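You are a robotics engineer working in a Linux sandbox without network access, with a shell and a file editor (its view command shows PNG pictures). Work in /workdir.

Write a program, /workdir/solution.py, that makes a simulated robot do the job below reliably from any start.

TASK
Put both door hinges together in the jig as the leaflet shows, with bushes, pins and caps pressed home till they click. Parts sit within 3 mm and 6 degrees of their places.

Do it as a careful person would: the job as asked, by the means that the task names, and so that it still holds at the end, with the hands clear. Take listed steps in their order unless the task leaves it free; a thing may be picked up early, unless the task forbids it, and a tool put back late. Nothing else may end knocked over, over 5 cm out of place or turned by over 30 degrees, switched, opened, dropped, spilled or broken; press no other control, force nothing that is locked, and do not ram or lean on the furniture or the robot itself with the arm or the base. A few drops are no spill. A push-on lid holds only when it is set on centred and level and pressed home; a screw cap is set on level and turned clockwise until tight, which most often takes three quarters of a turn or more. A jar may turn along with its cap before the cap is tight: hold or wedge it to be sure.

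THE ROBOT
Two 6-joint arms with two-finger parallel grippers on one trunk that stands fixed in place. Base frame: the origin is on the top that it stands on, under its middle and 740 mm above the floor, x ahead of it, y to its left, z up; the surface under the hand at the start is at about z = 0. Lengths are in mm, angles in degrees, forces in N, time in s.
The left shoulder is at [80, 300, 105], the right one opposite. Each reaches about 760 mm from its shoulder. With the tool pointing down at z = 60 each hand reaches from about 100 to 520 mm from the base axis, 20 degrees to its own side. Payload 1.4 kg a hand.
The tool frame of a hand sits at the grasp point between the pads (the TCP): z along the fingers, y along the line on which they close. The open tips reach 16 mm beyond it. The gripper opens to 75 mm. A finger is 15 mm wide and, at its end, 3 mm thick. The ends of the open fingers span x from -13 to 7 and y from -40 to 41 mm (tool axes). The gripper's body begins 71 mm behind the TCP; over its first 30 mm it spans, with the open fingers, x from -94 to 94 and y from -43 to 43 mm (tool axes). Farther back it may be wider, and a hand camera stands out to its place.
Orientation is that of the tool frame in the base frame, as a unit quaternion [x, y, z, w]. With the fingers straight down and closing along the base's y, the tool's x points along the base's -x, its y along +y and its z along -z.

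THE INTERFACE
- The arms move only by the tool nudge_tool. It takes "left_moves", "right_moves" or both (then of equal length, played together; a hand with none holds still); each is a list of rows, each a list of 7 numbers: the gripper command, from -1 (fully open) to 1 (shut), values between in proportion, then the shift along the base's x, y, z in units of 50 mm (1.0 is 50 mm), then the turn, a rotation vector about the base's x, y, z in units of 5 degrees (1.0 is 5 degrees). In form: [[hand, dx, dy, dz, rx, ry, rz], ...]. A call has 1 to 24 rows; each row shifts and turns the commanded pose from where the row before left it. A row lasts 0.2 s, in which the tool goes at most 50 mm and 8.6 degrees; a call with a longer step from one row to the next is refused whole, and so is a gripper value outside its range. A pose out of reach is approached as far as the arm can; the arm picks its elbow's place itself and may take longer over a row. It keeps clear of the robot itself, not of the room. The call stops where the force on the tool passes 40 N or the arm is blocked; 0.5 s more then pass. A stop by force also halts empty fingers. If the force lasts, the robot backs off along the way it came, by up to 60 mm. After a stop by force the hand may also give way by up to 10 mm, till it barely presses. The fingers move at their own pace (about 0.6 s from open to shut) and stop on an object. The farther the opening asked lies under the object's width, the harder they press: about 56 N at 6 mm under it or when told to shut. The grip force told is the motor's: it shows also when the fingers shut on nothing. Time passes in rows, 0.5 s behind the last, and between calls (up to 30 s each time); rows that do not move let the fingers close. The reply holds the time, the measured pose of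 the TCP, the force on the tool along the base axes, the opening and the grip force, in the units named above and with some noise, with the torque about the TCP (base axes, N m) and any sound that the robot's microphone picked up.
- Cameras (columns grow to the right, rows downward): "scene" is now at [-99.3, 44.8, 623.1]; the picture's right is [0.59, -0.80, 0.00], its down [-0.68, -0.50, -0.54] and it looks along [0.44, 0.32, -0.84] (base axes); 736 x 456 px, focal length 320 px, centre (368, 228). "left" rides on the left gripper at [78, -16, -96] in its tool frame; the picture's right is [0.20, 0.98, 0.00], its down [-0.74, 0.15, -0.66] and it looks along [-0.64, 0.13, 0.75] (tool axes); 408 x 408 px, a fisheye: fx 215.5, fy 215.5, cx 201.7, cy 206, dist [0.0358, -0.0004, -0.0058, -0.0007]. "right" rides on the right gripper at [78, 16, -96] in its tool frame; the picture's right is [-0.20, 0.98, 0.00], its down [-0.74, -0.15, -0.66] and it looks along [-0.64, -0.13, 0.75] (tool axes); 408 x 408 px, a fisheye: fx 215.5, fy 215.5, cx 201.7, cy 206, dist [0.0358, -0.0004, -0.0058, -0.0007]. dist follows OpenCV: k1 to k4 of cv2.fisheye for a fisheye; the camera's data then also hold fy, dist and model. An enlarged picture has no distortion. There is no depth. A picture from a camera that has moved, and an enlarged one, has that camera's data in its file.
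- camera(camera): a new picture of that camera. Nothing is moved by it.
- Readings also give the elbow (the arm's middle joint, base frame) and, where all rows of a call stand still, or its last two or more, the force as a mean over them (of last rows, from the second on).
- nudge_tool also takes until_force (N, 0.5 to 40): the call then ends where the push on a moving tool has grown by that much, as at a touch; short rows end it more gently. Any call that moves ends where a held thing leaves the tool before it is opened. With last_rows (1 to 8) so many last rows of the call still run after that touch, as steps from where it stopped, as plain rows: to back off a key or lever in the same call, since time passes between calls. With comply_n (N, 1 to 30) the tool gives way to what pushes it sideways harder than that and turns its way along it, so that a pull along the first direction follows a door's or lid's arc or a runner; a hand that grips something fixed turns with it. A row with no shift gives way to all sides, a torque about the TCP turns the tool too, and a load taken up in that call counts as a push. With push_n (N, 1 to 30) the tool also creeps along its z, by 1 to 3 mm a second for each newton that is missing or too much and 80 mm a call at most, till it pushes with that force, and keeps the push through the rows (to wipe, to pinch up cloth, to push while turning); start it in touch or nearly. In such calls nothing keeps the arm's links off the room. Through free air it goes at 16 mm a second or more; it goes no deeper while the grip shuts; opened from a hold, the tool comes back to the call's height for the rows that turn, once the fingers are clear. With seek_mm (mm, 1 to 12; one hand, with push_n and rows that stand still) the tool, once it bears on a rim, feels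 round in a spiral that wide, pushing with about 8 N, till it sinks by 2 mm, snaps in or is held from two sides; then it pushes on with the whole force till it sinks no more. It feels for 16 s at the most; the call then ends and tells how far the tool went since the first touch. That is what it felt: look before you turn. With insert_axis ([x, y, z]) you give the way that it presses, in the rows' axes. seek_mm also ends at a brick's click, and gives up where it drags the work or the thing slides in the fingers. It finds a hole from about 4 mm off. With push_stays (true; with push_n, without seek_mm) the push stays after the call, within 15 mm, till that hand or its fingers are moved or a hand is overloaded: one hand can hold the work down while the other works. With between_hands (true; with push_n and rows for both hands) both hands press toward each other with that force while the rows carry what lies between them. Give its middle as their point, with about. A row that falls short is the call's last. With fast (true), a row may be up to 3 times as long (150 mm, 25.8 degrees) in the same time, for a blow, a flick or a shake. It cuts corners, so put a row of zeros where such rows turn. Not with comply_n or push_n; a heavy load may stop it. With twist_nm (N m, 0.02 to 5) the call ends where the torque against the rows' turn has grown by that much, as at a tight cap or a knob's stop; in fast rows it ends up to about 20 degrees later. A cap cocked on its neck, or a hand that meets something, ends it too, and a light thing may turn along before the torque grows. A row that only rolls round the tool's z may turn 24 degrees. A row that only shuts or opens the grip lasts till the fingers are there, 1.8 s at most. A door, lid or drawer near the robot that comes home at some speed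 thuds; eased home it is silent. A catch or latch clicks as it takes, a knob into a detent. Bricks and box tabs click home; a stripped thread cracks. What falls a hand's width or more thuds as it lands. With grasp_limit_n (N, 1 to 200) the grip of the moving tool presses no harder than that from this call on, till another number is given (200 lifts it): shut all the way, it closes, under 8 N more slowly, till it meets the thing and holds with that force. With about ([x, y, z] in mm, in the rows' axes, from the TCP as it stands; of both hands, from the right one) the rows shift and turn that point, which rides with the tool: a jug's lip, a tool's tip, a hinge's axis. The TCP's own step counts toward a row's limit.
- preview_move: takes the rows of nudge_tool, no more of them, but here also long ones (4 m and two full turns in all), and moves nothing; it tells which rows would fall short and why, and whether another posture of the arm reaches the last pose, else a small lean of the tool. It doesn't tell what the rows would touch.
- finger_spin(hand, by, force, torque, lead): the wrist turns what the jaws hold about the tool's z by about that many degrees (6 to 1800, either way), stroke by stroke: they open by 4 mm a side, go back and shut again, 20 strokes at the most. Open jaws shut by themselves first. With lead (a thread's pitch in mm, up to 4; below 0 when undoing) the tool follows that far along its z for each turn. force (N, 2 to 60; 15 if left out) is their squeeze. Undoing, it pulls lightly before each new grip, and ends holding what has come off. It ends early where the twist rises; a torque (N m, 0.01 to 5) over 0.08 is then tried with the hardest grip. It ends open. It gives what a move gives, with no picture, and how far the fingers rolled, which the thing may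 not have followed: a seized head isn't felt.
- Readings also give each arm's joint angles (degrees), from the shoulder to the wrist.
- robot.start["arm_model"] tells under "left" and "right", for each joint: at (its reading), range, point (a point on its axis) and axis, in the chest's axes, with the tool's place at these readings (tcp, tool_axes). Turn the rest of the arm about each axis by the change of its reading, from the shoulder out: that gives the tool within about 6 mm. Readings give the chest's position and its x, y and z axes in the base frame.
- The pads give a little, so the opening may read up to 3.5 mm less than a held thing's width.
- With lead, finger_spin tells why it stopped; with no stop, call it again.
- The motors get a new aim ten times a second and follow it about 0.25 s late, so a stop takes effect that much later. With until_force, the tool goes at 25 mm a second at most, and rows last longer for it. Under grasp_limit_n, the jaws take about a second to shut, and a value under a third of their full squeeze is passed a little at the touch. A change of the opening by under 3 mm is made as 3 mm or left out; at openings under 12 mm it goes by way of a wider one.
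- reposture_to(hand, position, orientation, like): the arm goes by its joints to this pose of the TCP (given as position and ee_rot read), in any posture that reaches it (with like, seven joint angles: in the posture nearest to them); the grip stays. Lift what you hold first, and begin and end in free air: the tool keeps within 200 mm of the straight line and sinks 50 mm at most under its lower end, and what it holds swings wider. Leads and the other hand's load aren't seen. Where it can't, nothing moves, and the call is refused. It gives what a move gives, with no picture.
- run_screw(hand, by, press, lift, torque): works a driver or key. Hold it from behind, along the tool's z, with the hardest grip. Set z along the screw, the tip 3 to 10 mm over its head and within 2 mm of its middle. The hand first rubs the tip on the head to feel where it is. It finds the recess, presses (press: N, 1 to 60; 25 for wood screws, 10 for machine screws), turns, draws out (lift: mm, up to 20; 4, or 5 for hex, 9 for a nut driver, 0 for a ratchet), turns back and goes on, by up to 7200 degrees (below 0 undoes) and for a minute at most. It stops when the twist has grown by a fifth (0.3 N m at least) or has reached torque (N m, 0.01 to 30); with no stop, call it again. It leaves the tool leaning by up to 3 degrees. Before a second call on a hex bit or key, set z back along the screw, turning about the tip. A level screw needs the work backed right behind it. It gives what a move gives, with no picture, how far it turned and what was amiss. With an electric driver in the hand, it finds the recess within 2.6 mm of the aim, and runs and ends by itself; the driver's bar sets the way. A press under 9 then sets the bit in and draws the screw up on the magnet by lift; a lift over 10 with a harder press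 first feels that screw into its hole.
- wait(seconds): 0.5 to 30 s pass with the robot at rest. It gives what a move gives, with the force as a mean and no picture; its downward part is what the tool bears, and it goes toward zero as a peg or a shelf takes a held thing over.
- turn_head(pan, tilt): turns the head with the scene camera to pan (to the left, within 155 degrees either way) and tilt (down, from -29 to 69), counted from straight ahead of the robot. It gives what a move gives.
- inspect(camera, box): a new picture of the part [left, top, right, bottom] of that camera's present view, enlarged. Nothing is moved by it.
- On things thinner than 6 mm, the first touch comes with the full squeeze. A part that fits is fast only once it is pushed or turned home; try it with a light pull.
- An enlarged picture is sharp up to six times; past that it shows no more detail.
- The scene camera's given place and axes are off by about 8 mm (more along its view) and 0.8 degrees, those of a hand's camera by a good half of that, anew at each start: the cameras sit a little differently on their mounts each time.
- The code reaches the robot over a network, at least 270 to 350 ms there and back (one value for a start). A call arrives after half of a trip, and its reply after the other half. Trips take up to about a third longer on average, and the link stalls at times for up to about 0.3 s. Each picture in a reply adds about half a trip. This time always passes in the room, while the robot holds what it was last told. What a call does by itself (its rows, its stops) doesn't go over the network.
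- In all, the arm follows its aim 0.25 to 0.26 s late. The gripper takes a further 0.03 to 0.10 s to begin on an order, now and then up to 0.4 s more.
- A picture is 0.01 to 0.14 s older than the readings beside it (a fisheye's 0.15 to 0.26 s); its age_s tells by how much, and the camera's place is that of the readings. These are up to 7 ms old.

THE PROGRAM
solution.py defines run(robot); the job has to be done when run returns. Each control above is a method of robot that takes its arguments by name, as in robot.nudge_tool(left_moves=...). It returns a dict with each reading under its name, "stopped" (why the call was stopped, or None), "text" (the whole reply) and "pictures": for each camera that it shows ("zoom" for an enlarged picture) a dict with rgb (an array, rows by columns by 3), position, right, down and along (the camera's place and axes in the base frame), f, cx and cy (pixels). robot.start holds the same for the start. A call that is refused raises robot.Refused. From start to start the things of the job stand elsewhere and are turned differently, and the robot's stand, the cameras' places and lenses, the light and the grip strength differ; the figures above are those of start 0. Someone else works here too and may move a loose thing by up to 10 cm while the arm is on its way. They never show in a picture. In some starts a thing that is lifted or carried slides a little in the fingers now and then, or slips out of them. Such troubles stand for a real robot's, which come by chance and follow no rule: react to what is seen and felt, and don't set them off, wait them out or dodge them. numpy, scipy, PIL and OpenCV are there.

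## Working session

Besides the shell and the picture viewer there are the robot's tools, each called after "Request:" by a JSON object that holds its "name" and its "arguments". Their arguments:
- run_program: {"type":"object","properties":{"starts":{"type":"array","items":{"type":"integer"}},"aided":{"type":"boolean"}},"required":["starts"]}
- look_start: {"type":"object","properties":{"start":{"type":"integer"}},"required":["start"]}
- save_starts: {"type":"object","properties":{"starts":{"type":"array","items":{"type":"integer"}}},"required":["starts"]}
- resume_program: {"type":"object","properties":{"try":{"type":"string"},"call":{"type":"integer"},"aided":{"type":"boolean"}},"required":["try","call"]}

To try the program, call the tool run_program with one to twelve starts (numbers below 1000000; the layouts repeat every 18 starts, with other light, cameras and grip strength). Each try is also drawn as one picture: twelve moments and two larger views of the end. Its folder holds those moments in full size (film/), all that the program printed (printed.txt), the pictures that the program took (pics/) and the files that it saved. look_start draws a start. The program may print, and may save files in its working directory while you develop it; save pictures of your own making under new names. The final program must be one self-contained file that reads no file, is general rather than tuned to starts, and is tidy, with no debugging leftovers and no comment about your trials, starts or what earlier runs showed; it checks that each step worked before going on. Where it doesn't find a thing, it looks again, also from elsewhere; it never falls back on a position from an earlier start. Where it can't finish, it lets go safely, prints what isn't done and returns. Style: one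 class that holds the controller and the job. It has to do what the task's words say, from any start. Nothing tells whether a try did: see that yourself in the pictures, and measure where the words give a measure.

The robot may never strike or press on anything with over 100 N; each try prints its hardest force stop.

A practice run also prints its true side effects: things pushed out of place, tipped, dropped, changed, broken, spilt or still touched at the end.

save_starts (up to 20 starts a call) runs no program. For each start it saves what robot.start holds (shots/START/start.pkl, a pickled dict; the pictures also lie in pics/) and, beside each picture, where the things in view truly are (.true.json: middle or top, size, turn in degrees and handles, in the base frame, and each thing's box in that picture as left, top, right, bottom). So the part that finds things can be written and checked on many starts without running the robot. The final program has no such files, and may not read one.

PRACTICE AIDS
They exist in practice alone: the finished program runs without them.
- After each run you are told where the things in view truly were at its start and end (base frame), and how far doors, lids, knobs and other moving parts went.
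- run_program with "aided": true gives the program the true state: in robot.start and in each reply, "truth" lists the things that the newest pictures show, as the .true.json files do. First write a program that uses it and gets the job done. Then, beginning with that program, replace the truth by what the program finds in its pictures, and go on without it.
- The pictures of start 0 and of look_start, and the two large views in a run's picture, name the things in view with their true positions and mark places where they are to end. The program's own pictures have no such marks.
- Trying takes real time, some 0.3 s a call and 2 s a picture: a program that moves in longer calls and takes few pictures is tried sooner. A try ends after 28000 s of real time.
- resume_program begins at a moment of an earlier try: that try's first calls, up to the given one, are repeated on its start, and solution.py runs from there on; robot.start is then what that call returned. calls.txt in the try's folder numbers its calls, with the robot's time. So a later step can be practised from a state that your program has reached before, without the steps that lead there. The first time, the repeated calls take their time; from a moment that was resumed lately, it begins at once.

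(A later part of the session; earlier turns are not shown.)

```bash
cd /workdir; cat src/42_move.py src/43_plan.py
```

```text
    # ---------------------------------------------------------------- moving
    def reading(self, hand):
        return frame(self.state[hand + "_position"], Rotation.from_quat(self.state[hand + "_ee_rot"]).as_matrix())

    def ask(self, control, **arguments):
        """Work a control. Note the sounds and readings, and what the joints' motion does to their play and their errors."""
        reply = getattr(self.robot, control)(**arguments)
        self.clicks += any(word in str(reply.get("heard")) for word in ("snap", "click"))
        if "left_position" not in reply:
            return reply
        self.state = reply
        for hand, arm in self.arms.items():
            joints = backward(hand, self.reading(hand))
            moved = joints - arm.joints
            arm.joints, arm.lag = joints, np.clip(arm.lag + moved * (np.abs(moved) > 0.1), -PLAY, PLAY)
            slack = self.nodes[hand + " slack"]
            keep = np.exp(-(np.abs(moved).clip(0.1, 1.5) - 0.1) / 4 - (np.abs(moved).max().clip(0.1) - 0.1) / 40)
            slack.value = slack.value * keep
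            self.cov[slack.slot] *= keep[:, None]
            self.cov[:, slack.slot] *= keep
            self.loosen(hand + " slack", SLACK * np.sqrt(1 - keep ** 2))
        return reply

    def send(self, hand, aims):
        """Play the aims as rows, and complain if they were cut short or the load is gone."""
        arm, rows = self.arms[hand], []
        for aim in aims:
            shift, turn = aim[:3, 3] - arm.aim[:3, 3], rotvec(aim @ inv(arm.aim))
            count = int(max(norm(shift) / 49, norm(turn) / 8.4)) + 1
            rows += [[float(v) for v in np.r_[1 - arm.opening / 37.5, shift / 50 / count, turn / 5 / count]]] * count
            arm.aim = aim
        for first in range(0, len(rows), 24):
            reply = self.ask("nudge_tool", **{hand + "_moves": rows[first:first + 24]})
            short = next((f"{key} {value}" for key, value in reply.items() if "reach" in key), None)
            if reply["stopped"] or short:
                arm.aim = self.reading(hand)
            if arm.load and reply[hand + "_gripper_width"] < arm.width - 4:
                name = self.let_go(hand, None)
                self.nodes[name].lost = self.nodes[name].upset = True
                raise RuntimeError(f"the {name} slipped out")
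            if reply["stopped"] or short:
                arm.barred += [self.true_joints(hand)] * bool(short)
                raise RuntimeError(f"the {hand} arm was stopped: {reply['stopped'] or short}")

    def follow(self, hand, postures, push=None):
        """Go through the true joint postures, aiming ahead of each by what friction, play and the load take away.

        With push, a force, the tool may touch something and is to exert that force at the end."""
        arm, last, aims = self.arms[hand], self.true_joints(hand), []
        errors, lag = self.joint_errors(hand, postures[-1]), arm.lag
        weight = WEIGHTS.get(kind_of(arm.load), 0) if arm.load else 0
        for k, posture in enumerate(postures):
            way = np.clip((posture - last) / 0.08, -1, 1)
            lag = np.clip(lag + 2 * PLAY * way, -PLAY, PLAY)
            force = Z * weight + (0 if push is None else np.multiply(push, (k + 1) / len(postures)))
            aims.append(forward(hand, posture - errors + lag + arm.bias + FRICTION * way + yielding(hand, posture, force)))
            last = posture
        self.send(hand, aims)
        if push is None:
            arm.bias = np.clip(arm.bias + 0.3 * np.clip(last - errors + lag - arm.joints, -0.6, 0.6) * (np.abs(way) > 0.7), -0.6, 0.6)

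    def line(self, hand, goal, pace=12.0, push=None):
        """Take the tool straight to the true pose, by pace mm a row."""
        start = self.pose(hand)
        shift, turn = goal[:3, 3] - start[:3, 3], rotvec(goal @ inv(start))
        count = int(max(norm(shift) / pace, norm(turn) / 3)) + 1
        postures = backward(hand, np.array([frame(start[:3, 3] + shift * t, rot(turn * t) @ start[:3, :3])
                                            for t in np.arange(1, count + 1) / count]))
        if joint_room(hand, postures - self.joint_errors(hand, postures[-1])).min() < -0.5:
            raise RuntimeError(f"the {hand} arm doesn't reach")
        self.follow(hand, postures, push)

    def settle(self, hand, goal, tolerance, pace=5.0):
        """Go to the pose, and again while the readings say that the tool is off it sideways by more than the tolerance."""
        for _ in range(4):
            self.line(hand, goal, pace)
            miss = self.pose(hand)[:3, 3] - goal[:3, 3]
            self.trail("settle", miss)
            if norm(miss[:2]) < tolerance and abs(miss[2]) < 1.2:
                return

    def go(self, hand, goal):
        """Take the tool to the true pose on a clear path, slowing down at the end."""
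        postures, last = [], self.true_joints(hand)
        for stop in self.path(hand, backward(hand, goal)):
            a, b = forward(hand, last), forward(hand, stop)
            count = int(max(np.abs(stop - last).max() / 7, norm(a[:3, 3] - b[:3, 3]) / 36, norm(rotvec(b @ inv(a))) / 7)) + 1
            postures += [last + (stop - last) * t for t in np.arange(1, count + 1) / count]
            postures.insert(-1, stop + 0.25 * (last - stop) / count)
            last = stop
        self.follow(hand, postures)

    def lift(self, hand, by):
        """Raise the tool by that much, or by as much of it as the arm's joints allow."""
        goals = np.array([shifted(self.pose(hand), Z * by * share) for share in (1, 0.75, 0.5, 0.25, 0)])
        postures = backward(hand, goals)
        room = joint_room(hand, postures - self.joint_errors(hand, postures[-1]))
        self.line(hand, goals[np.argmax(room >= min(1, room[-1]))], 10)

    def grip(self, hand, opening):
        self.arms[hand].opening = float(np.clip(opening, 0, 75))
        self.send(hand, [self.arms[hand].aim])

    def let_go(self, hand, parent):
        """Note that the hand's load now rests on the parent."""
        name, self.arms[hand].load = self.arms[hand].load, None
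        self.hand_over(name, parent)
        return name
    # -------------------------------------------------------------- planning
    def room(self, hand, postures, opening, other=None, skip=None):
        """For each true posture, in mm: the room to the robot itself, the room to the things, and the height of the lowest point.

        other is the posture of the other arm, at rest if left out. With skip, that thing and the load don't count."""
        arm, far = self.arms[hand], OTHER[hand]
        read = postures - self.joint_errors(hand, arm.joints)
        own = np.min([own_room(hand, read, opening) - 5, own_room(hand, postures, opening) + 2, 4 * (joint_room(hand, read) - 1.5)]
                     + [4 * (norm((postures - barred) * JOINT_WEIGHT) - 4) for barred in arm.barred], axis=0)
        frames, balls, far_balls = chain(hand, postures), arm_balls(hand, opening), arm_balls(far, 75)
        P = place_balls(frames, balls)
        between = cdist(P.reshape(-1, 3), place_balls(chain(far, self.arms[far].rest if other is None else other), far_balls))
        own = np.minimum(own, ((between - far_balls[:, 4]).min(1).reshape(len(P), -1) - balls[:, 4]).min(1) - 20)
        own = np.minimum(own, (P @ self.wall[:3] + self.wall[3] - balls[:, 4]).min(1) - 15)
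        big = balls[(balls[:, 0] > 1) & ((balls[:, 0] < 6) | (balls[:, 3] < -50))]
        balls = [finger_tips(opening), big + [0, 0, 0, 0, 5]]
        if arm.load and not skip:
            points = apply(self.pose(arm.load, hand), self.model(arm.load).dots[::3])
            balls.append(np.c_[np.full(len(points), 6), points, np.zeros(len(points))])
            P = place_balls(frames, balls[-1])
            rods = MAST + [(foot(hand) * [1, 1, 0], foot(hand) - 35 * Z, 34)]
            gaps = [rod_distance(P, a, b) - r for a, b, r in rods] + [norm(P - frames[1][:, None, :3, 3]) - 42]
            own = np.minimum(own, np.min(gaps, axis=(0, 2)) - 4)
        balls = np.vstack(balls)
        P, radius, tools = place_balls(frames, balls), balls[:, 4], frames[-1]
        height = (P[..., 2] - radius).min(1)
        things = height.copy()
        for name in set(self.things()) - {skip, arm.load}:
            model, at = self.model(name), self.pose(name)
            k = np.flatnonzero(gap_to(model, apply(inv(at), tools[:, :3, 3]), 0) < (600 if name == "leaflet" else 150))
            if len(k):
                gap = (gap_to(model, apply(inv(at), P[k]), 40) - radius).min(1) - 12 * (name == "leaflet")
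                dots = apply(at, model.dots)
                dots = dots[(dots[:, 2] > height[k].min() - 12) & (cdist(dots, tools[k, :3, 3]).min(1) < 100)]
                if len(dots):
                    local = np.float32(dots - tools[k, None, :3, 3]) @ np.float32(tools[k, :3, :3])
                    gap = np.minimum(gap, finger_gap(local, opening).min(1))
                things[k] = np.minimum(things[k], gap)
        return np.c_[own, things, height]

    def path(self, hand, goal):
        """Postures through which the arm gets to the goal posture, above the parts and clear of everything."""
        start, other = self.true_joints(hand), self.true_joints(OTHER[hand])
        opening = max(self.arms[hand].opening, self.state[hand + "_gripper_width"])
        ends = forward(hand, np.array([start, goal]))

        def spare(postures):
            return self.room(hand, postures, opening, other) - (0, 10, FLOOR)

        at_ends = spare(np.array([start, goal])).clip(None, 0) - 1
        if at_ends[1, 0] < -8 or at_ends[1, 1] < -13:
            raise RuntimeError(f"the {hand} arm has no room there")

        def free(a, b):
            postures = a + (b - a) * np.linspace(0, 1, int(np.abs(b - a).max() / 2.5) + 2)[:, None]
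            away = norm(forward(hand, postures)[:, None, :2, 3] - ends[:, :2, 3])[..., None]
            return (spare(postures) > (at_ends + away * (0.1, 0.1, 0.5) - (0, 0, 3)).min(1).clip(None, 0)).all()

        if free(start, goal):
            return [goal]
        rng = np.random.default_rng(0)
        mixed = start + (goal - start) * rng.uniform(-0.1, 1.1, (600, 6))
        vias = backward(hand, np.array([frame(foot(hand) * [1, 1, 0] + rot(Z * turn) @ (rng.uniform(130, 480), 0, rng.uniform(95, 240)),
                                              pointing(turn, rng.uniform(-10, 45))) for turn in mixed[:, 0]]))
        vias[:, 5] = mixed[:, 5]
        vias = np.vstack([backward(hand, np.array([shifted(T, Z * z) for T in ends for z in (15, 30, 50, 75)])), vias])
        vias = vias[(spare(vias) > 0).all(1)]
        out, back = ([via for via in vias[np.argsort(norm((vias - end) * JOINT_WEIGHT))[:40]] if free(end, via)][:8] for end in (start, goal))
        pairs = sorted(((a, b) for a in out for b in back), key=lambda pair: norm(np.diff([start, *pair, goal], axis=0) * JOINT_WEIGHT).sum())
        for a, b in pairs[:30]:
            if free(a, b):
                return [a, goal] if free(a, goal) else [b, goal] if free(start, b) else [a, b, goal]
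        for via in vias[np.argsort(norm((vias - (start + goal) / 2) * JOINT_WEIGHT))[:80]]:
            a, b = (next((v for v in near[:4] if free(v, via)), None) for near in (out, back))
            if a is not None and b is not None:
                return [a, via, b, goal]
        self.arms[hand].barred.append(goal)
        raise RuntimeError(f"the {hand} arm finds no path")

    def costs(self, hand, tools, opening, skip=None):
        """What each run of tool poses costs: more near limits and things, and infinite where the arm can't go."""
        postures = backward(hand, tools)
        ease = joint_room(hand, postures).min(1)
        own, things, opening = np.zeros(len(tools)), np.zeros(len(tools)), np.broadcast_to(opening, len(tools))
        for width in set(opening[ease > 0]):
            k = np.flatnonzero((opening == width) & (ease > 0))
            own[k], things[k], _ = self.room(hand, postures[k].reshape(-1, 6), width, skip=skip).reshape(len(k), -1, 3).min(1).T
        cost = 6 / (things.clip(0.1) + 0.5) + 40 / (own.clip(0) + 4) + 20 / (ease.clip(0) + 3) + np.abs(postures[:, 0, 5]) / 150
        return np.where((own > 0) & (things > 0.7), cost, np.inf)

    def grip_costs(self, hand, name, grips, way, spare):
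        """What it costs to hold the part with each grip through the way's poses, with the fingers open by spare."""
        return self.costs(hand, np.array(way) @ grips.pose[:, None], grips.width + spare, name)

    @staticmethod
    def best_carry(grips, costs_from, costs_to):
        """The cheapest hand and grip for a carry. A round part may arrive turned about its axis."""
        best = SimpleNamespace(cost=np.inf)
        for hand in costs_from:
            arrival = np.full(grips.family.max() + 1, np.inf)
            np.minimum.at(arrival, grips.family, costs_to[hand])
            total = costs_from[hand] + grips.dislike + arrival[grips.family]
            if total.min() < best.cost:
                k = total.argmin()
                best = SimpleNamespace(cost=total[k], hand=hand, grip=grips.pose[k], width=grips.width[k])
        return best

    def way_up(self, name, pose):
        """The poses of a part as it is lifted off a place or lowered onto it."""
        return [pose, shifted(pose, Z * max(40, FLOOR + 10 - apply(pose, self.model(name).middle)[2] - 12))]

    def way_in(self, name):
        """The poses of a part on the way to its seat, the last one first."""
        step = STEPS[kind_of(name)]
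        return [self.seat(name) @ frame((0, y, z)) for y, z in (step.stops[-1] - np.array([0, step.give]), (step.stops[0][0], step.hover))]

    def relay(self, name, grips, costs_from):
        """A free place on the bench where the part can be put down and then be taken on to its seat, and the carry to it."""
        every, rng = grips_of(kind_of(name), True), np.random.default_rng(len(self.cov) + int(self.state["clock"]))
        to_seat = {hand: self.grip_costs(hand, name, every, self.way_in(name), 7) for hand in SIDE}
        free = cv2.erode(np.uint8(self.bench > 0.5), np.ones((21, 21))) > 0
        for other in set(self.things()) - {name}:
            free &= gap_to(self.model(other), apply(inv(self.pose(other)), GRID + 5 * Z), 0) > 65
        spots = GRID[free]
        spots = spots[np.argsort(norm(spots - self.middle("jig")) * rng.uniform(1, 3, len(spots)))]
        lies = [rest for rest in rests(kind_of(name)) if kind_of(name) != "pin" or rest[2, 2] < 0.9]
        tilt, best = tilt_of(self.pose(name)), SimpleNamespace(cost=np.inf)
        for k, spot in enumerate(spots[:1500:10]):
            rest = lies[0 if k % 2 or tilt < 20 else rng.integers(len(lies))]
            place = flat(*spot[:2], 0, rng.uniform(0, 360)) @ rest
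            way = self.way_up(name, place)
            carry_to = self.best_carry(grips, costs_from, {hand: self.grip_costs(hand, name, grips, way, 10) for hand in costs_from})
            if carry_to.cost < best.cost:
                onward = self.best_carry(every, {hand: self.grip_costs(hand, name, every, way, 14) for hand in SIDE}, to_seat)
                carry_to.cost += min(onward.cost, 1000 if tilt_of(place) < tilt - 45 else np.inf)
                carry_to.place = place
                best = min(best, carry_to, key=lambda option: option.cost)
            if best.cost < 20 + k:
                break
        if best.cost == np.inf:
            raise RuntimeError(f"no way to take the {name} to its seat")
        return best

    def stances(self, point, heights):
        """Tool poses above a point from which the hand's camera sees it."""
        return np.array([frame(np.r_[point[:2], z], pointing(yaw, pitch)) for z in heights
                         for pitch in (-15, 0, 15, 30) for yaw in range(0, 360, 20)])

    def choose_rest(self, hand):
        """Find the posture in which the arm is least in the way of the work."""
        arm, far = self.arms[hand], foot(OTHER[hand])
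        tools = np.array([frame(foot(hand) * [1, 1, 0] + rot(Z * turn) @ (r, 0, z), pointing(turn, pitch))
                          for r, z, pitch in ((200, 150, 0), (300, 150, 10), (400, 150, 25)) for turn in range(-150, 151, 10)])
        postures = np.vstack([self.true_joints(hand), backward(hand, tools)])
        balls = arm_balls(hand, 40)
        P = place_balls(chain(hand, postures), balls)
        work = [self.middle(name) for name in self.things() if name != "leaflet" and norm(self.middle(name) - far) < 720]
        rods = [rod for p in work for rod in ((p, p + 250 * Z), (p + 250 * Z, far + 250 * Z))]
        cost = sum(np.exp(-(rod_distance(P, a, b) - balls[:, 4]) / 50).sum(1) for a, b in rods)
        cost = cost + norm((postures - postures[0]) * JOINT_WEIGHT) / 100
        clear = self.room(hand, postures, 75, self.true_joints(OTHER[hand]))[:, :2].min(1) > 25
        best = np.argmin(cost + 1000 * ~clear)
        arm.rest, arm.parked = postures[best], best == 0
```

```bash
cd /workdir; cat src/44_job.py
```

```text
    # --------------------------------------------------------------- the job
    def park(self, hand):
        arm = self.arms[hand]
        if not arm.parked:
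            self.go(hand, forward(hand, arm.rest))
            arm.parked = True

    def take_turn(self, hand):
        """Clear the other arm away. A hand's first turn begins with looks at its fingers and at the jig, which show its errors."""
        self.park(OTHER[hand])
        arm, self.active = self.arms[hand], hand
        arm.parked = False
        if arm.known:
            return
        arm.known, arm.opening = True, 40.0
        tools = np.vstack([self.stances(apply(self.pose("jig"), (x, 20, 0)), (125,)) for x in (-60, 0, 60)])
        costs, postures = self.costs(hand, tools[:, None], 40), backward(hand, tools)
        for visit in range(3):
            if costs.min() < np.inf:
                self.go(hand, tools[costs.argmin()])
            if visit == 0:
                self.grip(hand, 40)
                self.look(hand, [hand], 10)
            if costs.min() < np.inf:
                self.observe(self.picture(hand, apply(self.pose("jig"), corners((-100, -55, 12), (100, 80, 35)))), "jig")
                costs += 12 * np.exp(-(norm(postures - postures[costs.argmin()]) / 70) ** 2)

    def host(self, name):
        """The thing that takes the part."""
        host = STEPS[kind_of(name)].host
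        return host if host == "jig" else f"{host} {name.split()[1]}"

    def seat(self, name):
        """Where the part belongs, level and facing the way the jig does."""
        place = STEPS[kind_of(name)].seat + X * STATIONS[int(name.split()[1])] * (self.host(name) == "jig")
        return frame(apply(self.pose(self.host(name)), place), self.pose("jig")[:3, :3])

    def off_seat(self, name):
        """How far the part is from its seat, along the jig's axes, and by what angle."""
        off = inv(self.seat(name)) @ self.pose(name)
        return off[:3, 3], tilt_of(off) if kind_of(name) in ROUND else norm(rotvec(off))

    def is_placed(self, name):
        """Whether the part sits in its seat, or over it where it has yet to be pressed."""
        shift, angle = self.off_seat(name)
        return norm(shift[:2]) < 2.2 and -2 < shift[2] < 2 + STEPS[kind_of(name)].proud and angle < 5

    def lose(self, name):
        """The thing isn't where it was expected. For a part on the board, the board is doubted first."""
        node = self.nodes[name]
        node.misses += 1
        if node.parent == "board" and node.misses <= 2:
            self.nodes["board"].lost = True
        else:
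            self.hand_over(name, None)
            node.lost, node.upset = True, node.upset or node.misses > 2
        raise RuntimeError(f"the {name} isn't where it was")

    def find_again(self, name):
        name = "board" if self.nodes[name].parent == "board" else name
        self.find([name], self.middle(name))

    def pick(self, name):
        """Choose a hand and a grip that serve for the seat as well, and take the part up."""
        kind, pose = kind_of(name), self.pose(name)
        for steep in (False, True):
            grips = grips_of(kind, steep)
            here = {hand: self.grip_costs(hand, name, grips, self.way_up(name, pose), 14) for hand in SIDE}
            plan = self.best_carry(grips, here, {hand: self.grip_costs(hand, name, grips, self.way_in(name), 7) for hand in SIDE})
            if plan.cost < 40:
                break
        if plan.cost == np.inf:
            plan = self.relay(name, grips, here)
        hand, arm = plan.hand, self.arms[plan.hand]
        self.trail("pick", name, hand, plan.cost, plan.width, rotvec(plan.grip @ DOWN4))
        if not arm.known:
            return self.take_turn(hand)
        self.take_turn(hand)
        arm.opening = plan.width + 14
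        self.go(hand, self.way_up(name, self.pose(name))[1] @ plan.grip)
        self.loosen(name, (1, 1, 0.2, 0.3, 0.3, 1))
        if not self.look(hand, [name], 22):
            self.lose(name)
        if self.room(hand, backward(hand, self.pose(name) @ plan.grip)[None], arm.opening, skip=name).min() < -3:
            raise RuntimeError(f"no room to take the {name} that way")
        self.line(hand, shifted(self.pose(name) @ plan.grip, 17 * Z), 15)
        if not self.look(hand, [name, hand]):
            self.lose(name)
        self.settle(hand, self.pose(name) @ plan.grip, 1.2)
        self.grip(hand, 0)
        arm.width = self.state[hand + "_gripper_width"]
        self.trail("gripped", arm.width, twist(plan.grip @ self.pose(name, hand)))
        if not -4 < arm.width - plan.width < 2:
            self.grip(hand, max(arm.width, plan.width) + 12)
            self.loosen(name, (5, 5, 1, 2, 2, 8))
            raise RuntimeError(f"the grip on the {name} failed")
        self.take_hold(hand, name, plan.grip)
        self.line(hand, shifted(self.pose(hand), 22 * Z), 6)
        self.lift(hand, max(20, FLOOR - self.bounds(name)[:, 2].min()))

    def take_hold(self, hand, name, grip):
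        """Note that the part is in the hand: the pads have centred it between them and squared it up."""
        self.arms[hand].load = name
        self.hand_over(name, hand)
        square = FAR if kind_of(name) in ROUND else 0.3
        self.loosen(name, (0.5, 5, 0.4, 5, 1, 5 * (square < 1)), frame(PAD))
        self.assume(name, hand, inv(grip), (FAR, 0.25, FAR, 0.6, FAR, square), apply(grip, PAD))

    def watch_load(self, view, hand, name):
        """Observe the part in the hand, allowing for its having slid between the pads."""
        for doubt in (0.15, 3, 7):
            self.loosen(name, doubt * np.array([1, 0.03, 1, 0.1, 3, 0.1]), frame(PAD))
            if self.observe(view, name, gate=25):
                return True
        return False

    def watch_seat(self, hand, name):
        """Look at the held part and at what is to take it."""
        around = apply(self.seat(name), corners((-25, -25, 0), (25, 25, STEPS[kind_of(name)].entry)))
        view = self.picture(hand, np.vstack([self.bounds(name, 4), around]))
        host = self.host(name)
        seen = [self.observe(view, thing) for thing in dict.fromkeys(("jig", host))]
        if not self.watch_load(view, hand, name) or not seen[-1]:
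            self.trail("!! unseen", name, seen)
        self.trail("off seat", *self.off_seat(name), "in hand", twist(self.pose(name, hand) @ DOWN4))

    def deliver(self, hand, name):
        """Take the held part to its seat or, where this grip doesn't allow that, to a place where it can be taken anew."""
        self.watch_load(self.picture(hand, self.bounds(name, 10)), hand, name)
        turns = np.array([flat(0, 0, 0, yaw) for yaw in range(0, 360 if kind_of(name) in ROUND else 1, 10)])
        count = np.ones(len(turns))
        grips = SimpleNamespace(pose=turns @ self.pose(hand, name), width=self.arms[hand].width * count, dislike=0, family=0 * count.astype(int))
        costs = self.grip_costs(hand, name, grips, self.way_in(name), 7)
        if costs.min() < np.inf:
            return self.install(hand, name, turns[costs.argmin()])
        place = self.relay(name, grips, {hand: 0 * count}).place
        way = self.way_up(name, place)
        goal = place @ grips.pose[self.grip_costs(hand, name, grips, way, 10).argmin()]
        self.go(hand, shifted(goal, way[1][:3, 3] - place[:3, 3]))
        self.line(hand, shifted(goal, 8 * Z))
        self.line(hand, shifted(goal, -2.5 * Z), 3, push=0)
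        self.release(hand, None)
        self.loosen(name, (2, 2, 2, 3, 3, 3))
        self.assume(name, None, place, (FAR, FAR, 0.3, 0.3, 0.3, FAR))

    def feed(self, hand, goal, way, give):
        """Push the held part along the way to the tool's goal, and work it in with small circles where it catches."""
        beyond = shifted(goal, give * way)
        self.line(hand, beyond, 2.5, push=0)
        u = unit(np.cross(way, (1, 1, 1) - way * sum(way)))
        for radius in (1.2, 2.4, 3.6, 0):
            lag = (goal[:3, 3] - self.pose(hand)[:3, 3]) @ way
            self.trail("feed", radius, "lag %.1f" % lag, self.pose(hand)[:3, 3] - goal[:3, 3], self.state[hand + "_ft_force"])
            if lag < 1.0 or not radius:
                return lag < 1.0
            circle = [radius * rot(way * angle) @ u for angle in range(0, 450, 45)] + [np.zeros(3)]
            self.follow(hand, backward(hand, np.array([shifted(beyond, step) for step in circle])), push=0)

    def install(self, hand, name, turn):
        """Line the held part up over its seat, feed it in and let go."""
        step = STEPS[kind_of(name)]

        def tool_for(y, z):
            return self.seat(name) @ frame((0, y, z)) @ turn @ self.pose(hand, name)

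        start = step.stops[0][0]
        self.go(hand, tool_for(start, step.hover))
        self.watch_seat(hand, name)
        for _ in range(4):
            for _ in range(3):
                before = tool_for(start, step.entry + 3)
                self.settle(hand, before, 0.7)
                self.watch_seat(hand, name)
                if norm((tool_for(start, step.entry + 3) - self.pose(hand))[:2, 3]) < 0.8:
                    break
            self.nodes[name].clicks = self.clicks
            last = (start, step.entry + 3)
            for stop in step.stops:
                way = self.seat(name)[:3, :3] @ unit(np.r_[0, np.subtract(stop, last)])
                if not self.feed(hand, tool_for(*stop), way, step.give):
                    break
                last = stop
            else:
                self.release(hand, self.host(name))
                return self.settle_in(hand, name)
            self.line(hand, shifted(self.pose(hand), (tool_for(start, 0) - tool_for(last[0], 0))[:3, 3]), 5)
            self.line(hand, tool_for(start, step.entry + 4), 5)
        raise RuntimeError(f"the {name} doesn't go in")

    def release(self, hand, parent):
        """Ease off, open the fingers and draw them up."""
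        self.follow(hand, [self.true_joints(hand)], push=0)
        self.let_go(hand, parent)
        self.grip(hand, self.arms[hand].width + 8)
        self.lift(hand, 24)

    def settle_in(self, hand, name):
        """See where the part that was let go has come to rest."""
        step, host = STEPS[kind_of(name)], self.host(name)
        rest = inv(self.pose(host)) @ shifted(self.seat(name), Z * step.proud / 3)
        self.declare(name, host, rest, (0.8, 0.8, 0.2 + step.proud / 2, 0.2 + step.proud / 4, 0.2 + step.proud / 4, 1.5 * (kind_of(name) not in ROUND)))
        if not self.inspect(hand, name):
            self.nodes[name].upset = True
            self.lose(name)

    def inspect(self, hand, name):
        """Look at a part in the jig, at first close to its seat and then more widely. Tells whether it was found."""
        view = self.picture(hand, self.bounds(name, 14))
        for thing in dict.fromkeys(("jig", self.host(name))):
            self.observe(view, thing)
        found = self.observe(view, name)
        if not found:
            self.loosen(name, (4, 4, 6, 6, 6, 5 * (kind_of(name) not in ROUND)))
            found = self.observe(view, name)
        self.trail("rests", name, found, *self.off_seat(name))
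        return found

    def press(self, name):
        """Press the part with the fingertips, harder and harder, till it clicks."""
        step, model = STEPS[kind_of(name)], self.model(name)
        axes = np.array([pointing(yaw, pitch) for yaw in range(0, 360, 10) for pitch in range(-35, 46, 5)])
        tips = np.c_[-0.6 - 6.9 * np.clip(axes[:, 2, 0] / 0.15, -1, 1), np.zeros(len(axes)), np.full(len(axes), 16)]
        tools = np.array([frame(model.high[2] * Z - R @ tip, R) for R, tip in zip(axes, tips)])
        way = np.array([shifted(self.seat(name), Z * z) for z in (0, step.proud + 10)])
        costs = {hand: self.costs(hand, way @ tools[:, None], step.tips, name) + 25 * axes[:, 2, 0] ** 2
                 + norm((backward(hand, way[1] @ tools) - self.true_joints(hand)) * JOINT_WEIGHT) / 10 for hand in SIDE}
        hand = min(SIDE, key=lambda hand: costs[hand].min())
        if costs[hand].min() == np.inf:
            raise RuntimeError(f"no way to press the {name}")
        tool = tools[costs[hand].argmin()]
        self.take_turn(hand)
        moved = norm((backward(hand, way[1] @ tool) - self.true_joints(hand)) * JOINT_WEIGHT)
        self.arms[hand].opening = step.tips
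        self.go(hand, way[1] @ tool)
        if moved > 15:
            self.inspect(hand, name)
        shift = self.off_seat(name)[0] * (0.5, 0.5, 1)
        self.settle(hand, self.seat(name) @ frame(shift + 3.5 * Z) @ tool, 1.0)
        home = self.seat(name) @ frame(shift * (1, 1, 0)) @ tool
        self.line(hand, home, 2.5, push=-3 * Z)
        posture = backward(hand, home)
        for force in (10, 18, 25, 30, 34):
            if self.clicks > self.nodes[name].clicks:
                break
            self.follow(hand, [posture] * 3, push=-force * Z)
            self.trail("press", force, self.pose(hand)[:3, 3] - home[:3, 3], self.state[hand + "_ft_force"], self.state.get("heard"))
        self.follow(hand, [posture] * 2, push=0)
        self.lift(hand, 22)
        self.loosen(name, (0.3, 0.3, step.proud / 2, 1, 1, 0))
        if self.clicks > self.nodes[name].clicks:
            self.assume(name, None, self.seat(name), (FAR, FAR, 0.5, 0.5, 0.5, FAR))
        self.inspect(hand, name)

    def recover(self):
        """After trouble, get the working hand clear of what is under it."""
        hand = self.active
        if hand:
            self.lift(hand, float(np.clip(FLOOR + 20 - self.pose(hand)[2, 3], 0, 60)))

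    def fit(self, name):
        """Do whatever the part needs next until it is in its place."""
        trouble = None
        for _ in range(24):
            try:
                if trouble:
                    trouble = self.recover()
                holder = next((hand for hand, arm in self.arms.items() if arm.load == name), None)
                if holder:
                    self.deliver(holder, name)
                elif self.is_lost(name):
                    self.find_again(name)
                elif not self.is_placed(name):
                    self.pick(name)
                elif STEPS[kind_of(name)].proud and self.clicks == self.nodes[name].clicks:
                    self.press(name)
                else:
                    return
            except (RuntimeError, self.robot.Refused) as error:
                trouble = error
                self.trail("!!", name, error)
        raise RuntimeError(f"the {name} isn't in its place ({trouble})")

    def work(self):
        self.find(["jig", "leaflet", "board", "fork 0", "fork 1", "body 0", "body 1"])
        for hand in SIDE:
            self.choose_rest(hand)
        for name in PARTS:
            self.fit(name)
            self.done.append(name)
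            self.trail("DONE", name, self.state["clock"])
        self.recover()
        for hand in SIDE:
            self.park(hand)
```

Request:
{"name": "run_program", "arguments": {"starts": [0,1]}}

```text
start 0: the program ran to its end; ended at 1491 s after 1013 calls; force stops 0; side effects: dh pin0 is still touched; picture: runs/020_start0/film.png
truly, at the start (base frame, mm): body leaf middle [82.0, 121.0, 22.0], turned 122.0 degrees; forked door leaf middle [346.0, 115.0, 33.0], turned 62.0 degrees; stop roller middle [347.0, 545.0, 28.0], turned -89.0 degrees; body leaf middle [136.0, -45.0, 22.0], turned 84.0 degrees; forked door leaf middle [344.0, -7.0, 33.0], turned 61.0 degrees; stop roller middle [267.0, 543.0, 28.0], turned -89.0 degrees; hinge bush middle [346.0, 595.0, 36.0], turned -89.0 degrees; hinge pin middle [345.0, 645.0, 32.0], turned -89.0 degrees; roller cap middle [349.0, 495.0, 29.0], turned -89.0 degrees; hinge bush middle [266.0, 593.0, 36.0], turned -89.0 degrees; hinge pin middle [265.0, 643.0, 32.0], turned -89.0 degrees; roller cap middle [269.0, 493.0, 29.0], turned -89.0 degrees; hinge parts board middle [307.0, 569.0, 15.0], turned 91.0 degrees
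truly, at the end (base frame, mm): body leaf middle [196.0, 252.0, 55.0], turned 38.0 degrees; forked door leaf middle [225.0, 231.0, 55.0], turned 73.0 degrees; stop roller middle [347.0, 545.0, 28.0], turned -89.0 degrees; body leaf middle [190.0, 360.0, 40.0], turned 90.0 degrees; forked door leaf middle [228.0, 360.0, 45.0], turned 90.0 degrees; stop roller middle [267.0, 543.0, 28.0], turned -89.0 degrees; hinge bush middle [210.0, 360.0, 36.0], turned 30.0 degrees; hinge pin middle [210.0, 237.0, 67.0], turned -142.0 degrees; roller cap middle [349.0, 495.0, 29.0], turned -89.0 degrees; hinge bush middle [207.0, 236.0, 50.0], turned -172.0 degrees; hinge pin middle [265.0, 643.0, 32.0], turned -89.0 degrees; roller cap middle [269.0, 493.0, 29.0], turned -89.0 degrees; leaflet middle [-143.0, 291.0, 133.0], turned 87.0 degrees; hinge parts board middle [307.0, 569.0, 15.0], turned 91.0 degrees
 reply = getattr(self.robot, control)(**arguments)
  File "solution.py", line 1628, in call
    r = f(**k)
           ~~~~~~~~~~~~^^
    nap()
    ~~~^^
       ~~~~~~~~~~~~~^^^^^^^^^^^^^^^^^^^^
  File "solution.py", line 1638, in bark
    def bark(*a): raise KeyboardInterrupt('watchdog')
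                  ^^^^^^^^^^^^^^^^^^^^^^^^^^^^^^^^^^^
KeyboardInterrupt: watchdog

!! Traceback (most recent call last):
real 900 s, cpu 77 s, 1013 calls

start 1: the program ran to its end; ended at 1835 s after 1122 calls; force stops 0; side effects: dh pin1 is still touched; picture: runs/020_start1/film.png
truly, at the start (base frame, mm): body leaf middle [286.0, 191.0, 22.0], turned -93.0 degrees; forked door leaf middle [26.0, 162.0, 33.0], turned -68.0 degrees; stop roller middle [210.0, -361.0, 28.0], turned 120.0 degrees; body leaf middle [289.0, 295.0, 22.0], turned -125.0 degrees; forked door leaf middle [152.0, 156.0, 33.0], turned -55.0 degrees; stop roller middle [279.0, -320.0, 28.0], turned 120.0 degrees; hinge bush middle [235.0, -404.0, 36.0], turned 120.0 degrees; hinge pin middle [260.0, -447.0, 32.0], turned 120.0 degrees; roller cap middle [185.0, -317.0, 29.0], turned 120.0 degrees; hinge bush middle [304.0, -364.0, 36.0], turned 120.0 degrees; hinge pin middle [329.0, -407.0, 32.0], turned 120.0 degrees; roller cap middle [254.0, -277.0, 29.0], turned 120.0 degrees; hinge parts board middle [257.0, -362.0, 15.0], turned -60.0 degrees; leaflet middle [510.0, -56.0, 133.0], turned -95.0 degrees; work gloves middle [549.0, -512.0, 13.0], turned -98.0 degrees
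truly, at the end (base frame, mm): body leaf middle [209.0, 10.0, 40.0], turned -90.0 degrees; forked door leaf middle [172.0, 10.0, 45.0], turned -90.0 degrees; body leaf middle [210.0, -110.0, 40.0], turned -90.0 degrees; forked door leaf middle [170.0, -110.0, 45.0], turned -90.0 degrees; hinge bush middle [190.0, -110.0, 36.0], turned -156.0 degrees; hinge bush middle [190.0, 10.0, 36.0], turned -152.0 degrees; hinge pin middle [181.0, 12.0, 86.0], turned -131.0 degrees; roller cap middle [254.0, -277.0, 29.0], turned 120.0 degrees; leaflet middle [510.0, -56.0, 133.0], turned -95.0 degrees; hinge parts board middle [257.0, -362.0, 15.0], turned -60.0 degrees
            ~~~~~~~~~^^^^^^^^^^^^^^
  File "solution.py", line 155, in wrist_sag
    return np.array([give * np.cross(weight - T[:3, 3], -Z) @ T[:3, axis]
                            ~~~~~~~~^^^^^^^^^^^^^^^^^^^^^^^
    multiply(a2, b0, out=cp1)
    ~~~~~~~~^^^^^^^^^^^^^^^^^
  File "solution.py", line 1638, in bark
    def bark(*a): raise KeyboardInterrupt('watchdog')
                  ^^^^^^^^^^^^^^^^^^^^^^^^^^^^^^^^^^^
KeyboardInterrupt: watchdog

!! Traceback (most recent call last):
real 900 s, cpu 99 s, 1123 calls
```

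```bash
cd /workdir; grep -v "settle\|   #" runs/020_start0/log.txt | cut -c1-200 | head -150
```

```text
#9 pick body 0 left 11.46394172049382 6.1 [  0.   0. 180.]
#10 !! body 0 the left arm finds no path
#11 pick body 0 left 11.46394172049382 6.1 [  0.   0. 180.]
#20 gripped 6.8 [-1.23  0.93 -3.96  0.3   0.18 -0.31]
#25 off seat [-7.88 -1.93 42.16] 1.2217485834424202 in hand [  -1.38   49.26   51.23    0.61    0.7  -179.85]
#30 off seat [-0.83 -0.48 19.55] 0.27558121334112745 in hand [  -1.5    49.3    51.32    0.81    0.63 -179.84]
#31 feed 1.2 lag -2.4 [-0.76 -0.45 -2.44] [0.7, 0.7, -1.8]
#32 feed 1.2 lag 0.7 [-0.76 -0.41  0.73] [-0.8, -0.8, 3.9]
#36 rests body 0 True [-0.51 -0.16 -0.01] 0.3130649194266194
#36 DONE body 0 51.5
#36 pick body 1 left 14.73541614625562 25.8 [   4.58    3.52 -104.92]
#44 gripped 25.0 [ 0.18 -0.01 -0.85  0.07  0.    0.06]
#49 off seat [-5.95 -9.2  40.67] 1.1573536384750671 in hand [  -2.21    0.63   29.08    4.71   -3.29 -105.37]
#54 off seat [ 0.21 -3.53 20.35] 1.0461566908761752 in hand [  -2.05    0.64   28.87    4.76   -3.31 -105.35]
#59 off seat [ 0.9  -2.98 19.76] 0.8488618896417351 in hand [  -1.92    0.64   28.69    4.8    -3.34 -105.33]
#64 off seat [ 0.71 -3.01 19.75] 0.7547233881659725 in hand [  -1.86    0.64   28.58    4.82   -3.37 -105.31]
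#65 feed 1.2 lag 3.5 [3.44 0.77 3.52] [2.8, -0.1, 6.4]
#66 feed 2.4 lag 3.3 [3.14 1.27 3.31] [-0.7, -1.7, 1.3]
#67 feed 3.6 lag -1.4 [ 0.16  0.49 -1.44] [-1.7, -1.5, -3.2]
#68 feed 1.2 lag -1.5 [-0.78 -0.15 -1.5 ] [0.6, -0.2, 2.0]
#72 rests body 1 True [ 0.01  0.41 -0.05] 0.48890430884729685
#72 DONE body 1 103.5
#72 pick bush 0 left 6.3032073609726815 22 [ -0.65  -4.97 -14.99]
#79 gripped 20.3 [ 0.72 -0.53 -1.09 -0.07 -0.01 -0.  ]
#84 off seat [ 0.36  1.79 46.56] 0.44818476172481997 in hand [ -0.06  -0.05  37.91   0.42   4.15 -20.75]
#86 off seat [ 0.13 -0.19 29.55] 0.10414626744195991 in hand [ -0.04  -0.03  37.95   0.46   4.03 -20.38]
#87 feed 1.2 lag -1.2 [-0.63  0.89 -1.16] [-0.4, -0.5, 0.9]
#88 feed 1.2 lag -2.1 [-0.08  0.59 -2.11] [0.4, -0.3, 0.6]
#92 rests bush 0 True [0.19 0.09 1.35] 0.8517960173562312
#96 press 10 [-0.34  0.82  2.65] [2.8, 0.3, 10.2] None
#97 press 18 [-0.53  1.03  2.09] [0.2, -1.1, 16.7] None
#98 press 25 [-1.04  1.35  0.49] [2.8, 0.1, 20.9] snap
#101 rests bush 0 True [0.22 0.36 0.2 ] 0.8141036028060477
#101 DONE bush 0 145.7
#101 pick bush 1 left 7.581044934464529 22 [  -0.   -0. -150.]
#107 gripped 20.7 [ 0.04 -0.43  0.4  -0.04 -0.13 -0.04]
#112 off seat [-1.73 -1.99 47.69] 0.7215058176042094 in hand [  -0.9     0.14   36.86    0.26    1.02 -149.9 ]
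#114 off seat [ 0.26 -0.23 30.26] 0.0242727681872902 in hand [  -0.94    0.14   37.05    0.25    1.05 -149.87]
#115 feed 1.2 lag -1.1 [-0.02  0.17 -1.09] [-0.6, 0.4, 0.4]
#116 feed 1.2 lag -1.9 [-0.38  0.36 -1.94] [-1.2, -0.3, 1.4]
#120 rests bush 1 True [0.68 1.03 0.91] 1.3165585297296367
#124 press 10 [0.13 0.32 2.88] [0.1, 0.3, 11.1] None
#125 press 18 [-0.45  0.26  1.95] [1.1, 1.2, 16.8] None
#126 press 25 [-0.39  0.65  1.05] [2.3, 1.6, 21.3] snap
#129 rests bush 1 True [0.42 0.69 0.47] 0.8492941278018137
#129 DONE bush 1 188.3
#129 pick fork 0 left 4.55620178426879 30 [ -3.93  -3.93 -89.94]
#135 gripped 29.6 [-0.23 -0.11 -0.21  0.07  0.    0.37]
#140 off seat [  2.68 -29.4   50.37] 0.7190480616981925 in hand [ 25.84   0.48  46.28  -3.92   4.21 -89.78]
#145 off seat [  0.59 -30.52   8.71] 0.37289054586848885 in hand [ 25.74   0.53  46.43  -3.87   4.21 -89.76]
#147 off seat [ -0.69 -32.89   8.61] 0.3954686813967766 in hand [ 25.64   0.52  46.53  -3.83   4.23 -89.75]
#150 off seat [  0.03 -32.26   9.13] 0.08665916044247898 in hand [ 25.61   0.54  46.59  -3.83   4.24 -89.75]
#151 feed 1.2 lag -0.5 [ 0.68 -0.16 -0.47] [-0.6, -0.2, 3.4]
#152 feed 1.2 lag -2.1 [-2.14 -0.54  0.14] [2.3, -0.3, -1.3]
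#153 feed 1.2 lag -0.6 [-0.64 -0.76  0.13] [2.2, -0.3, -1.0]
#157 rests fork 0 True [-0.12  0.34 -0.06] 0.30964154939702443
#157 DONE fork 0 228.6
#157 pick fork 1 left 6.307634615291115 30 [ -3.93  -3.93 -89.94]
#163 gripped 29.6 [ 1.16  0.19  1.    0.05 -0.06  0.19]
#165 !! fork 1 the fork 1 slipped out
#169 pick fork 1 left 5.9923612974268075 30 [ -3.93  -3.93 -89.94]
#175 gripped 29.6 [ 0.32  0.8  -0.53  0.2  -0.21 -0.07]
#180 off seat [  1.83 -33.49  50.87] 0.19364444790335864 in hand [ 26.91   0.77  45.86  -4.21   3.92 -89.82]
#182 off seat [  0.75 -32.54   8.73] 0.08809939482058157 in hand [ 26.91   0.79  45.91  -4.2    3.97 -89.8 ]
#184 off seat [  0.44 -31.68   8.78] 0.28080705041980103 in hand [ 26.86   0.8   45.96  -4.16   3.96 -89.79]
#185 feed 1.2 lag -0.9 [ 0.19  0.28 -0.88] [0.5, 0.2, 2.5]
#186 feed 1.2 lag -1.0 [-0.95  0.69  0.14] [2.3, 0.4, -2.1]
#187 feed 1.2 lag -1.4 [-1.37  0.72  0.04] [4.2, 0.5, -1.4]
#191 rests fork 1 True [ 0.3   0.29 -0.06] 0.09750916653310406
#191 DONE fork 1 283.7
#191 pick pin 0 left 6.736237015985244 18 [ -3.93  -9.48 -44.88]
#200 gripped 16.5 [-0.74  0.7   2.3  -0.09  0.04  0.14]
#205 off seat [ 0.72  0.66 62.68] 0.26016994428702295 in hand [  6.17   0.73  57.71  -3.67   7.83 -45.13]
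#210 off seat [ 0.71  1.4  46.2 ] 0.05413271833833322 in hand [  6.17   0.7   57.88  -3.64   7.93 -45.26]
#212 off seat [ 0.68 -0.51 45.75] 0.395906625742912 in hand [  6.11   0.71  57.96  -3.63   7.92 -45.36]
#213 feed 1.2 lag -1.8 [ 0.1   0.48 -1.81] [0.0, -0.7, 0.4]
#214 feed 1.2 lag -1.6 [ 0.32  0.67 -1.58] [0.5, 0.2, 0.9]
#215 feed 1.2 lag 3.2 [0.03 0.68 3.24] [0.7, 0.9, 5.9]
#216 feed 2.4 lag 2.1 [0.05 0.66 2.07] [-0.3, -1.6, 4.3]
#217 feed 3.6 lag 1.4 [-0.57  0.67  1.38] [1.1, -2.4, 2.1]
#218 feed 0 lag 0.2 [-0.39  0.38  0.19] [0.6, -2.0, 1.5]
#219 feed 1.2 lag 8.8 [-0.87  0.48  8.77] [0.3, 0.2, 12.4]
#220 feed 2.4 lag 8.5 [-0.91  1.02  8.52] [-0.4, -0.1, 10.0]
#221 feed 3.6 lag 8.0 [-1.    0.81  8.04] [0.1, -1.0, 10.7]
#222 feed 0 lag 6.2 [-1.2   0.71  6.25] [0.9, 0.3, 6.6]
#229 !! unseen pin 0 [True, False]
#229 off seat [ 1.54  2.46 43.29] 1.2925450789990192 in hand [  4.43   0.69  58.23  -2.87   6.09 -45.46]
#234 !! unseen pin 0 [True, False]
#234 off seat [ 0.79  1.71 44.32] 0.24440937804029636 in hand [  4.13   0.7   58.21  -2.73   5.69 -45.66]
#239 !! unseen pin 0 [True, False]
#239 off seat [ 1.7   2.6  43.61] 0.5306785423482416 in hand [  3.86   0.69  58.24  -2.62   5.41 -45.84]
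#240 feed 1.2 lag -4.8 [-0.88  0.71 -4.79] [-0.2, -1.4, -4.4]
#241 feed 1.2 lag -3.0 [ 0.69  0.18 -2.97] [0.7, 0.3, -2.6]
#242 feed 1.2 lag -2.0 [ 0.29  0.79 -2.  ] [0.3, -1.1, -1.1]
#243 feed 1.2 lag 9.6 [0.35 0.73 9.56] [0.8, 0.2, 11.9]
#244 feed 2.4 lag 9.7 [0.14 1.2  9.72] [1.7, -1.0, 9.2]
#245 feed 3.6 lag 9.9 [0.35 0.88 9.86] [0.7, 0.1, 8.7]
#246 feed 0 lag 5.3 [-0.68  0.94  5.31] [1.3, -0.9, 4.0]
#253 !! unseen pin 0 [True, False]
#253 off seat [ 0.08  1.79 44.75] 0.6112878382691987 in hand [  3.11   0.7   58.2   -2.24   4.47 -45.94]
#258 !! unseen pin 0 [True, False]
#258 off seat [ 1.32  1.78 43.85] 0.345173731967225 in hand [  2.87   0.7   58.14  -2.1    4.14 -46.02]
#263 !! unseen pin 0 [True, False]
#263 off seat [ 1.    1.63 44.39] 0.34593974573055813 in hand [  2.86   0.7   58.14  -2.09   4.11 -46.06]
#264 feed 1.2 lag -4.2 [-0.49  0.66 -4.19] [0.1, -0.6, -4.7]
#265 feed 1.2 lag -2.3 [ 0.01 -0.01 -2.29] [0.3, 1.0, -2.1]
#266 feed 1.2 lag -2.9 [ 0.57  0.32 -2.93] [0.5, -0.1, -2.8]
#267 feed 1.2 lag 9.2 [0.59 0.35 9.21] [0.7, 0.5, 11.0]
#268 feed 2.4 lag 9.4 [0.35 0.84 9.37] [1.1, 0.4, 7.0]
#269 feed 3.6 lag 9.2 [0.24 0.86 9.15] [2.4, -0.9, 9.8]
#270 feed 0 lag 9.0 [0.68 0.81 8.99] [1.4, -0.5, 8.6]
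#277 !! unseen pin 0 [True, False]
#277 off seat [ 1.78  0.49 44.71] 0.36113100303916434 in hand [  2.64   0.7   58.21  -2.06   4.06 -46.1 ]
#282 !! unseen pin 0 [True, False]
#282 off seat [ 0.48  1.   44.58] 0.30933641390299316 in hand [  2.52   0.73  58.26  -2.09   4.14 -46.06]
#287 !! unseen pin 0 [True, False]
#287 off seat [ 0.71  1.15 44.38] 0.5096979689431538 in hand [  2.47   0.76  58.31  -2.11   4.13 -46.1 ]
#288 feed 1.2 lag -3.6 [ 0.16  0.22 -3.63] [2.3, 0.2, -4.9]
#289 feed 1.2 lag -2.2 [-0.28  0.08 -2.16] [2.1, -0.7, -3.4]
#290 feed 1.2 lag 3.5 [ 2.6  -0.35  3.53] [3.8, -0.3, 4.5]
#291 feed 2.4 lag 2.6 [ 1.54 -0.11  2.64] [0.8, 0.0, -0.6]
#292 feed 3.6 lag 2.6 [ 1.51 -0.05  2.62] [3.3, 0.0, 0.7]
#293 feed 0 lag 2.8 [1.3  0.15 2.79] [2.0, -1.4, 1.0]
#295 !! pin 0 the pin 0 doesn't go in
#299 !! unseen pin 0 [True, False]
#299 off seat [-0.69 -0.59 61.7 ] 0.30668183784337705 in hand [  1.39   0.79  58.52  -1.52   2.77 -45.92]
#304 !! unseen pin 0 [True, False]
#304 off seat [ 0.79 -2.01 45.25] 0.717737509765931 in hand [  1.14   0.8   58.61  -1.39   2.5  -45.79]
#309 !! unseen pin 0 [True, False]
#309 off seat [-0.46 -0.43 45.62] 0.23151793920434519 in hand [  1.35   0.81  58.59  -1.48   2.69 -45.73]
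#310 feed 1.2 lag -3.3 [ 1.14 -0.42 -3.3 ] [0.8, -0.4, -4.7]
#311 feed 1.2 lag -2.6 [ 1.68 -0.16 -2.6 ] [0.6, -0.7, -4.5]
#312 feed 1.2 lag 3.4 [ 3.1  -1.    3.42] [2.3, -0.3, 3.7]
#313 feed 2.4 lag 3.5 [ 2.65 -0.64  3.46] [2.5, -0.7, 2.6]
#314 feed 3.6 lag 3.5 [ 2.7  -0.37  3.49] [2.6, -1.6, 1.6]
#315 feed 0 lag 3.5 [ 2.56 -0.23  3.47] [0.8, -2.0, 1.1]
#322 !! unseen pin 0 [False, False]
#322 off seat [-0.58 -0.8  45.26] 0.23455506425572473 in hand [  1.49   0.82  58.62  -1.58   2.95 -45.58]
#326 !! unseen pin 0 [True, False]
#326 off seat [ 0.07 -1.15 46.28] 0.236385364509201 in hand [  1.54   0.84  58.6   -1.6    2.98 -45.51]
#330 !! unseen pin 0 [True, False]
#330 off seat [-0.15 -0.95 46.38] 0.15038617813588495 in hand [  1.56   0.86  58.57  -1.61   2.99 -45.47]
#331 feed 1.2 lag -1.9 [ 1.38 -0.14 -1.95] [0.1, -0.6, -5.3]
#332 feed 1.2 lag -2.9 [ 1.54 -0.51 -2.94] [-0.4, -0.4, -4.6]
#333 feed 1.2 lag 4.9 [ 2.6  -0.83  4.88] [2.5, -1.0, 6.3]
#334 feed 2.4 lag 4.9 [ 2.71 -0.62  4.88] [2.1, -1.6, 2.9]
#335 feed 3.6 lag 5.1 [ 2.83 -0.74  5.08] [1.9, -1.2, 2.8]
#336 feed 0 lag 4.8 [ 2.69 -0.56  4.78] [2.0, -1.9, 1.0]
#342 !! unseen pin 0 [True, False]
#342 off seat [ 0.49 -0.4  45.4 ] 0.3816407207203263 in hand [  1.96   0.89  58.53  -1.81   3.44 -45.52]
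```

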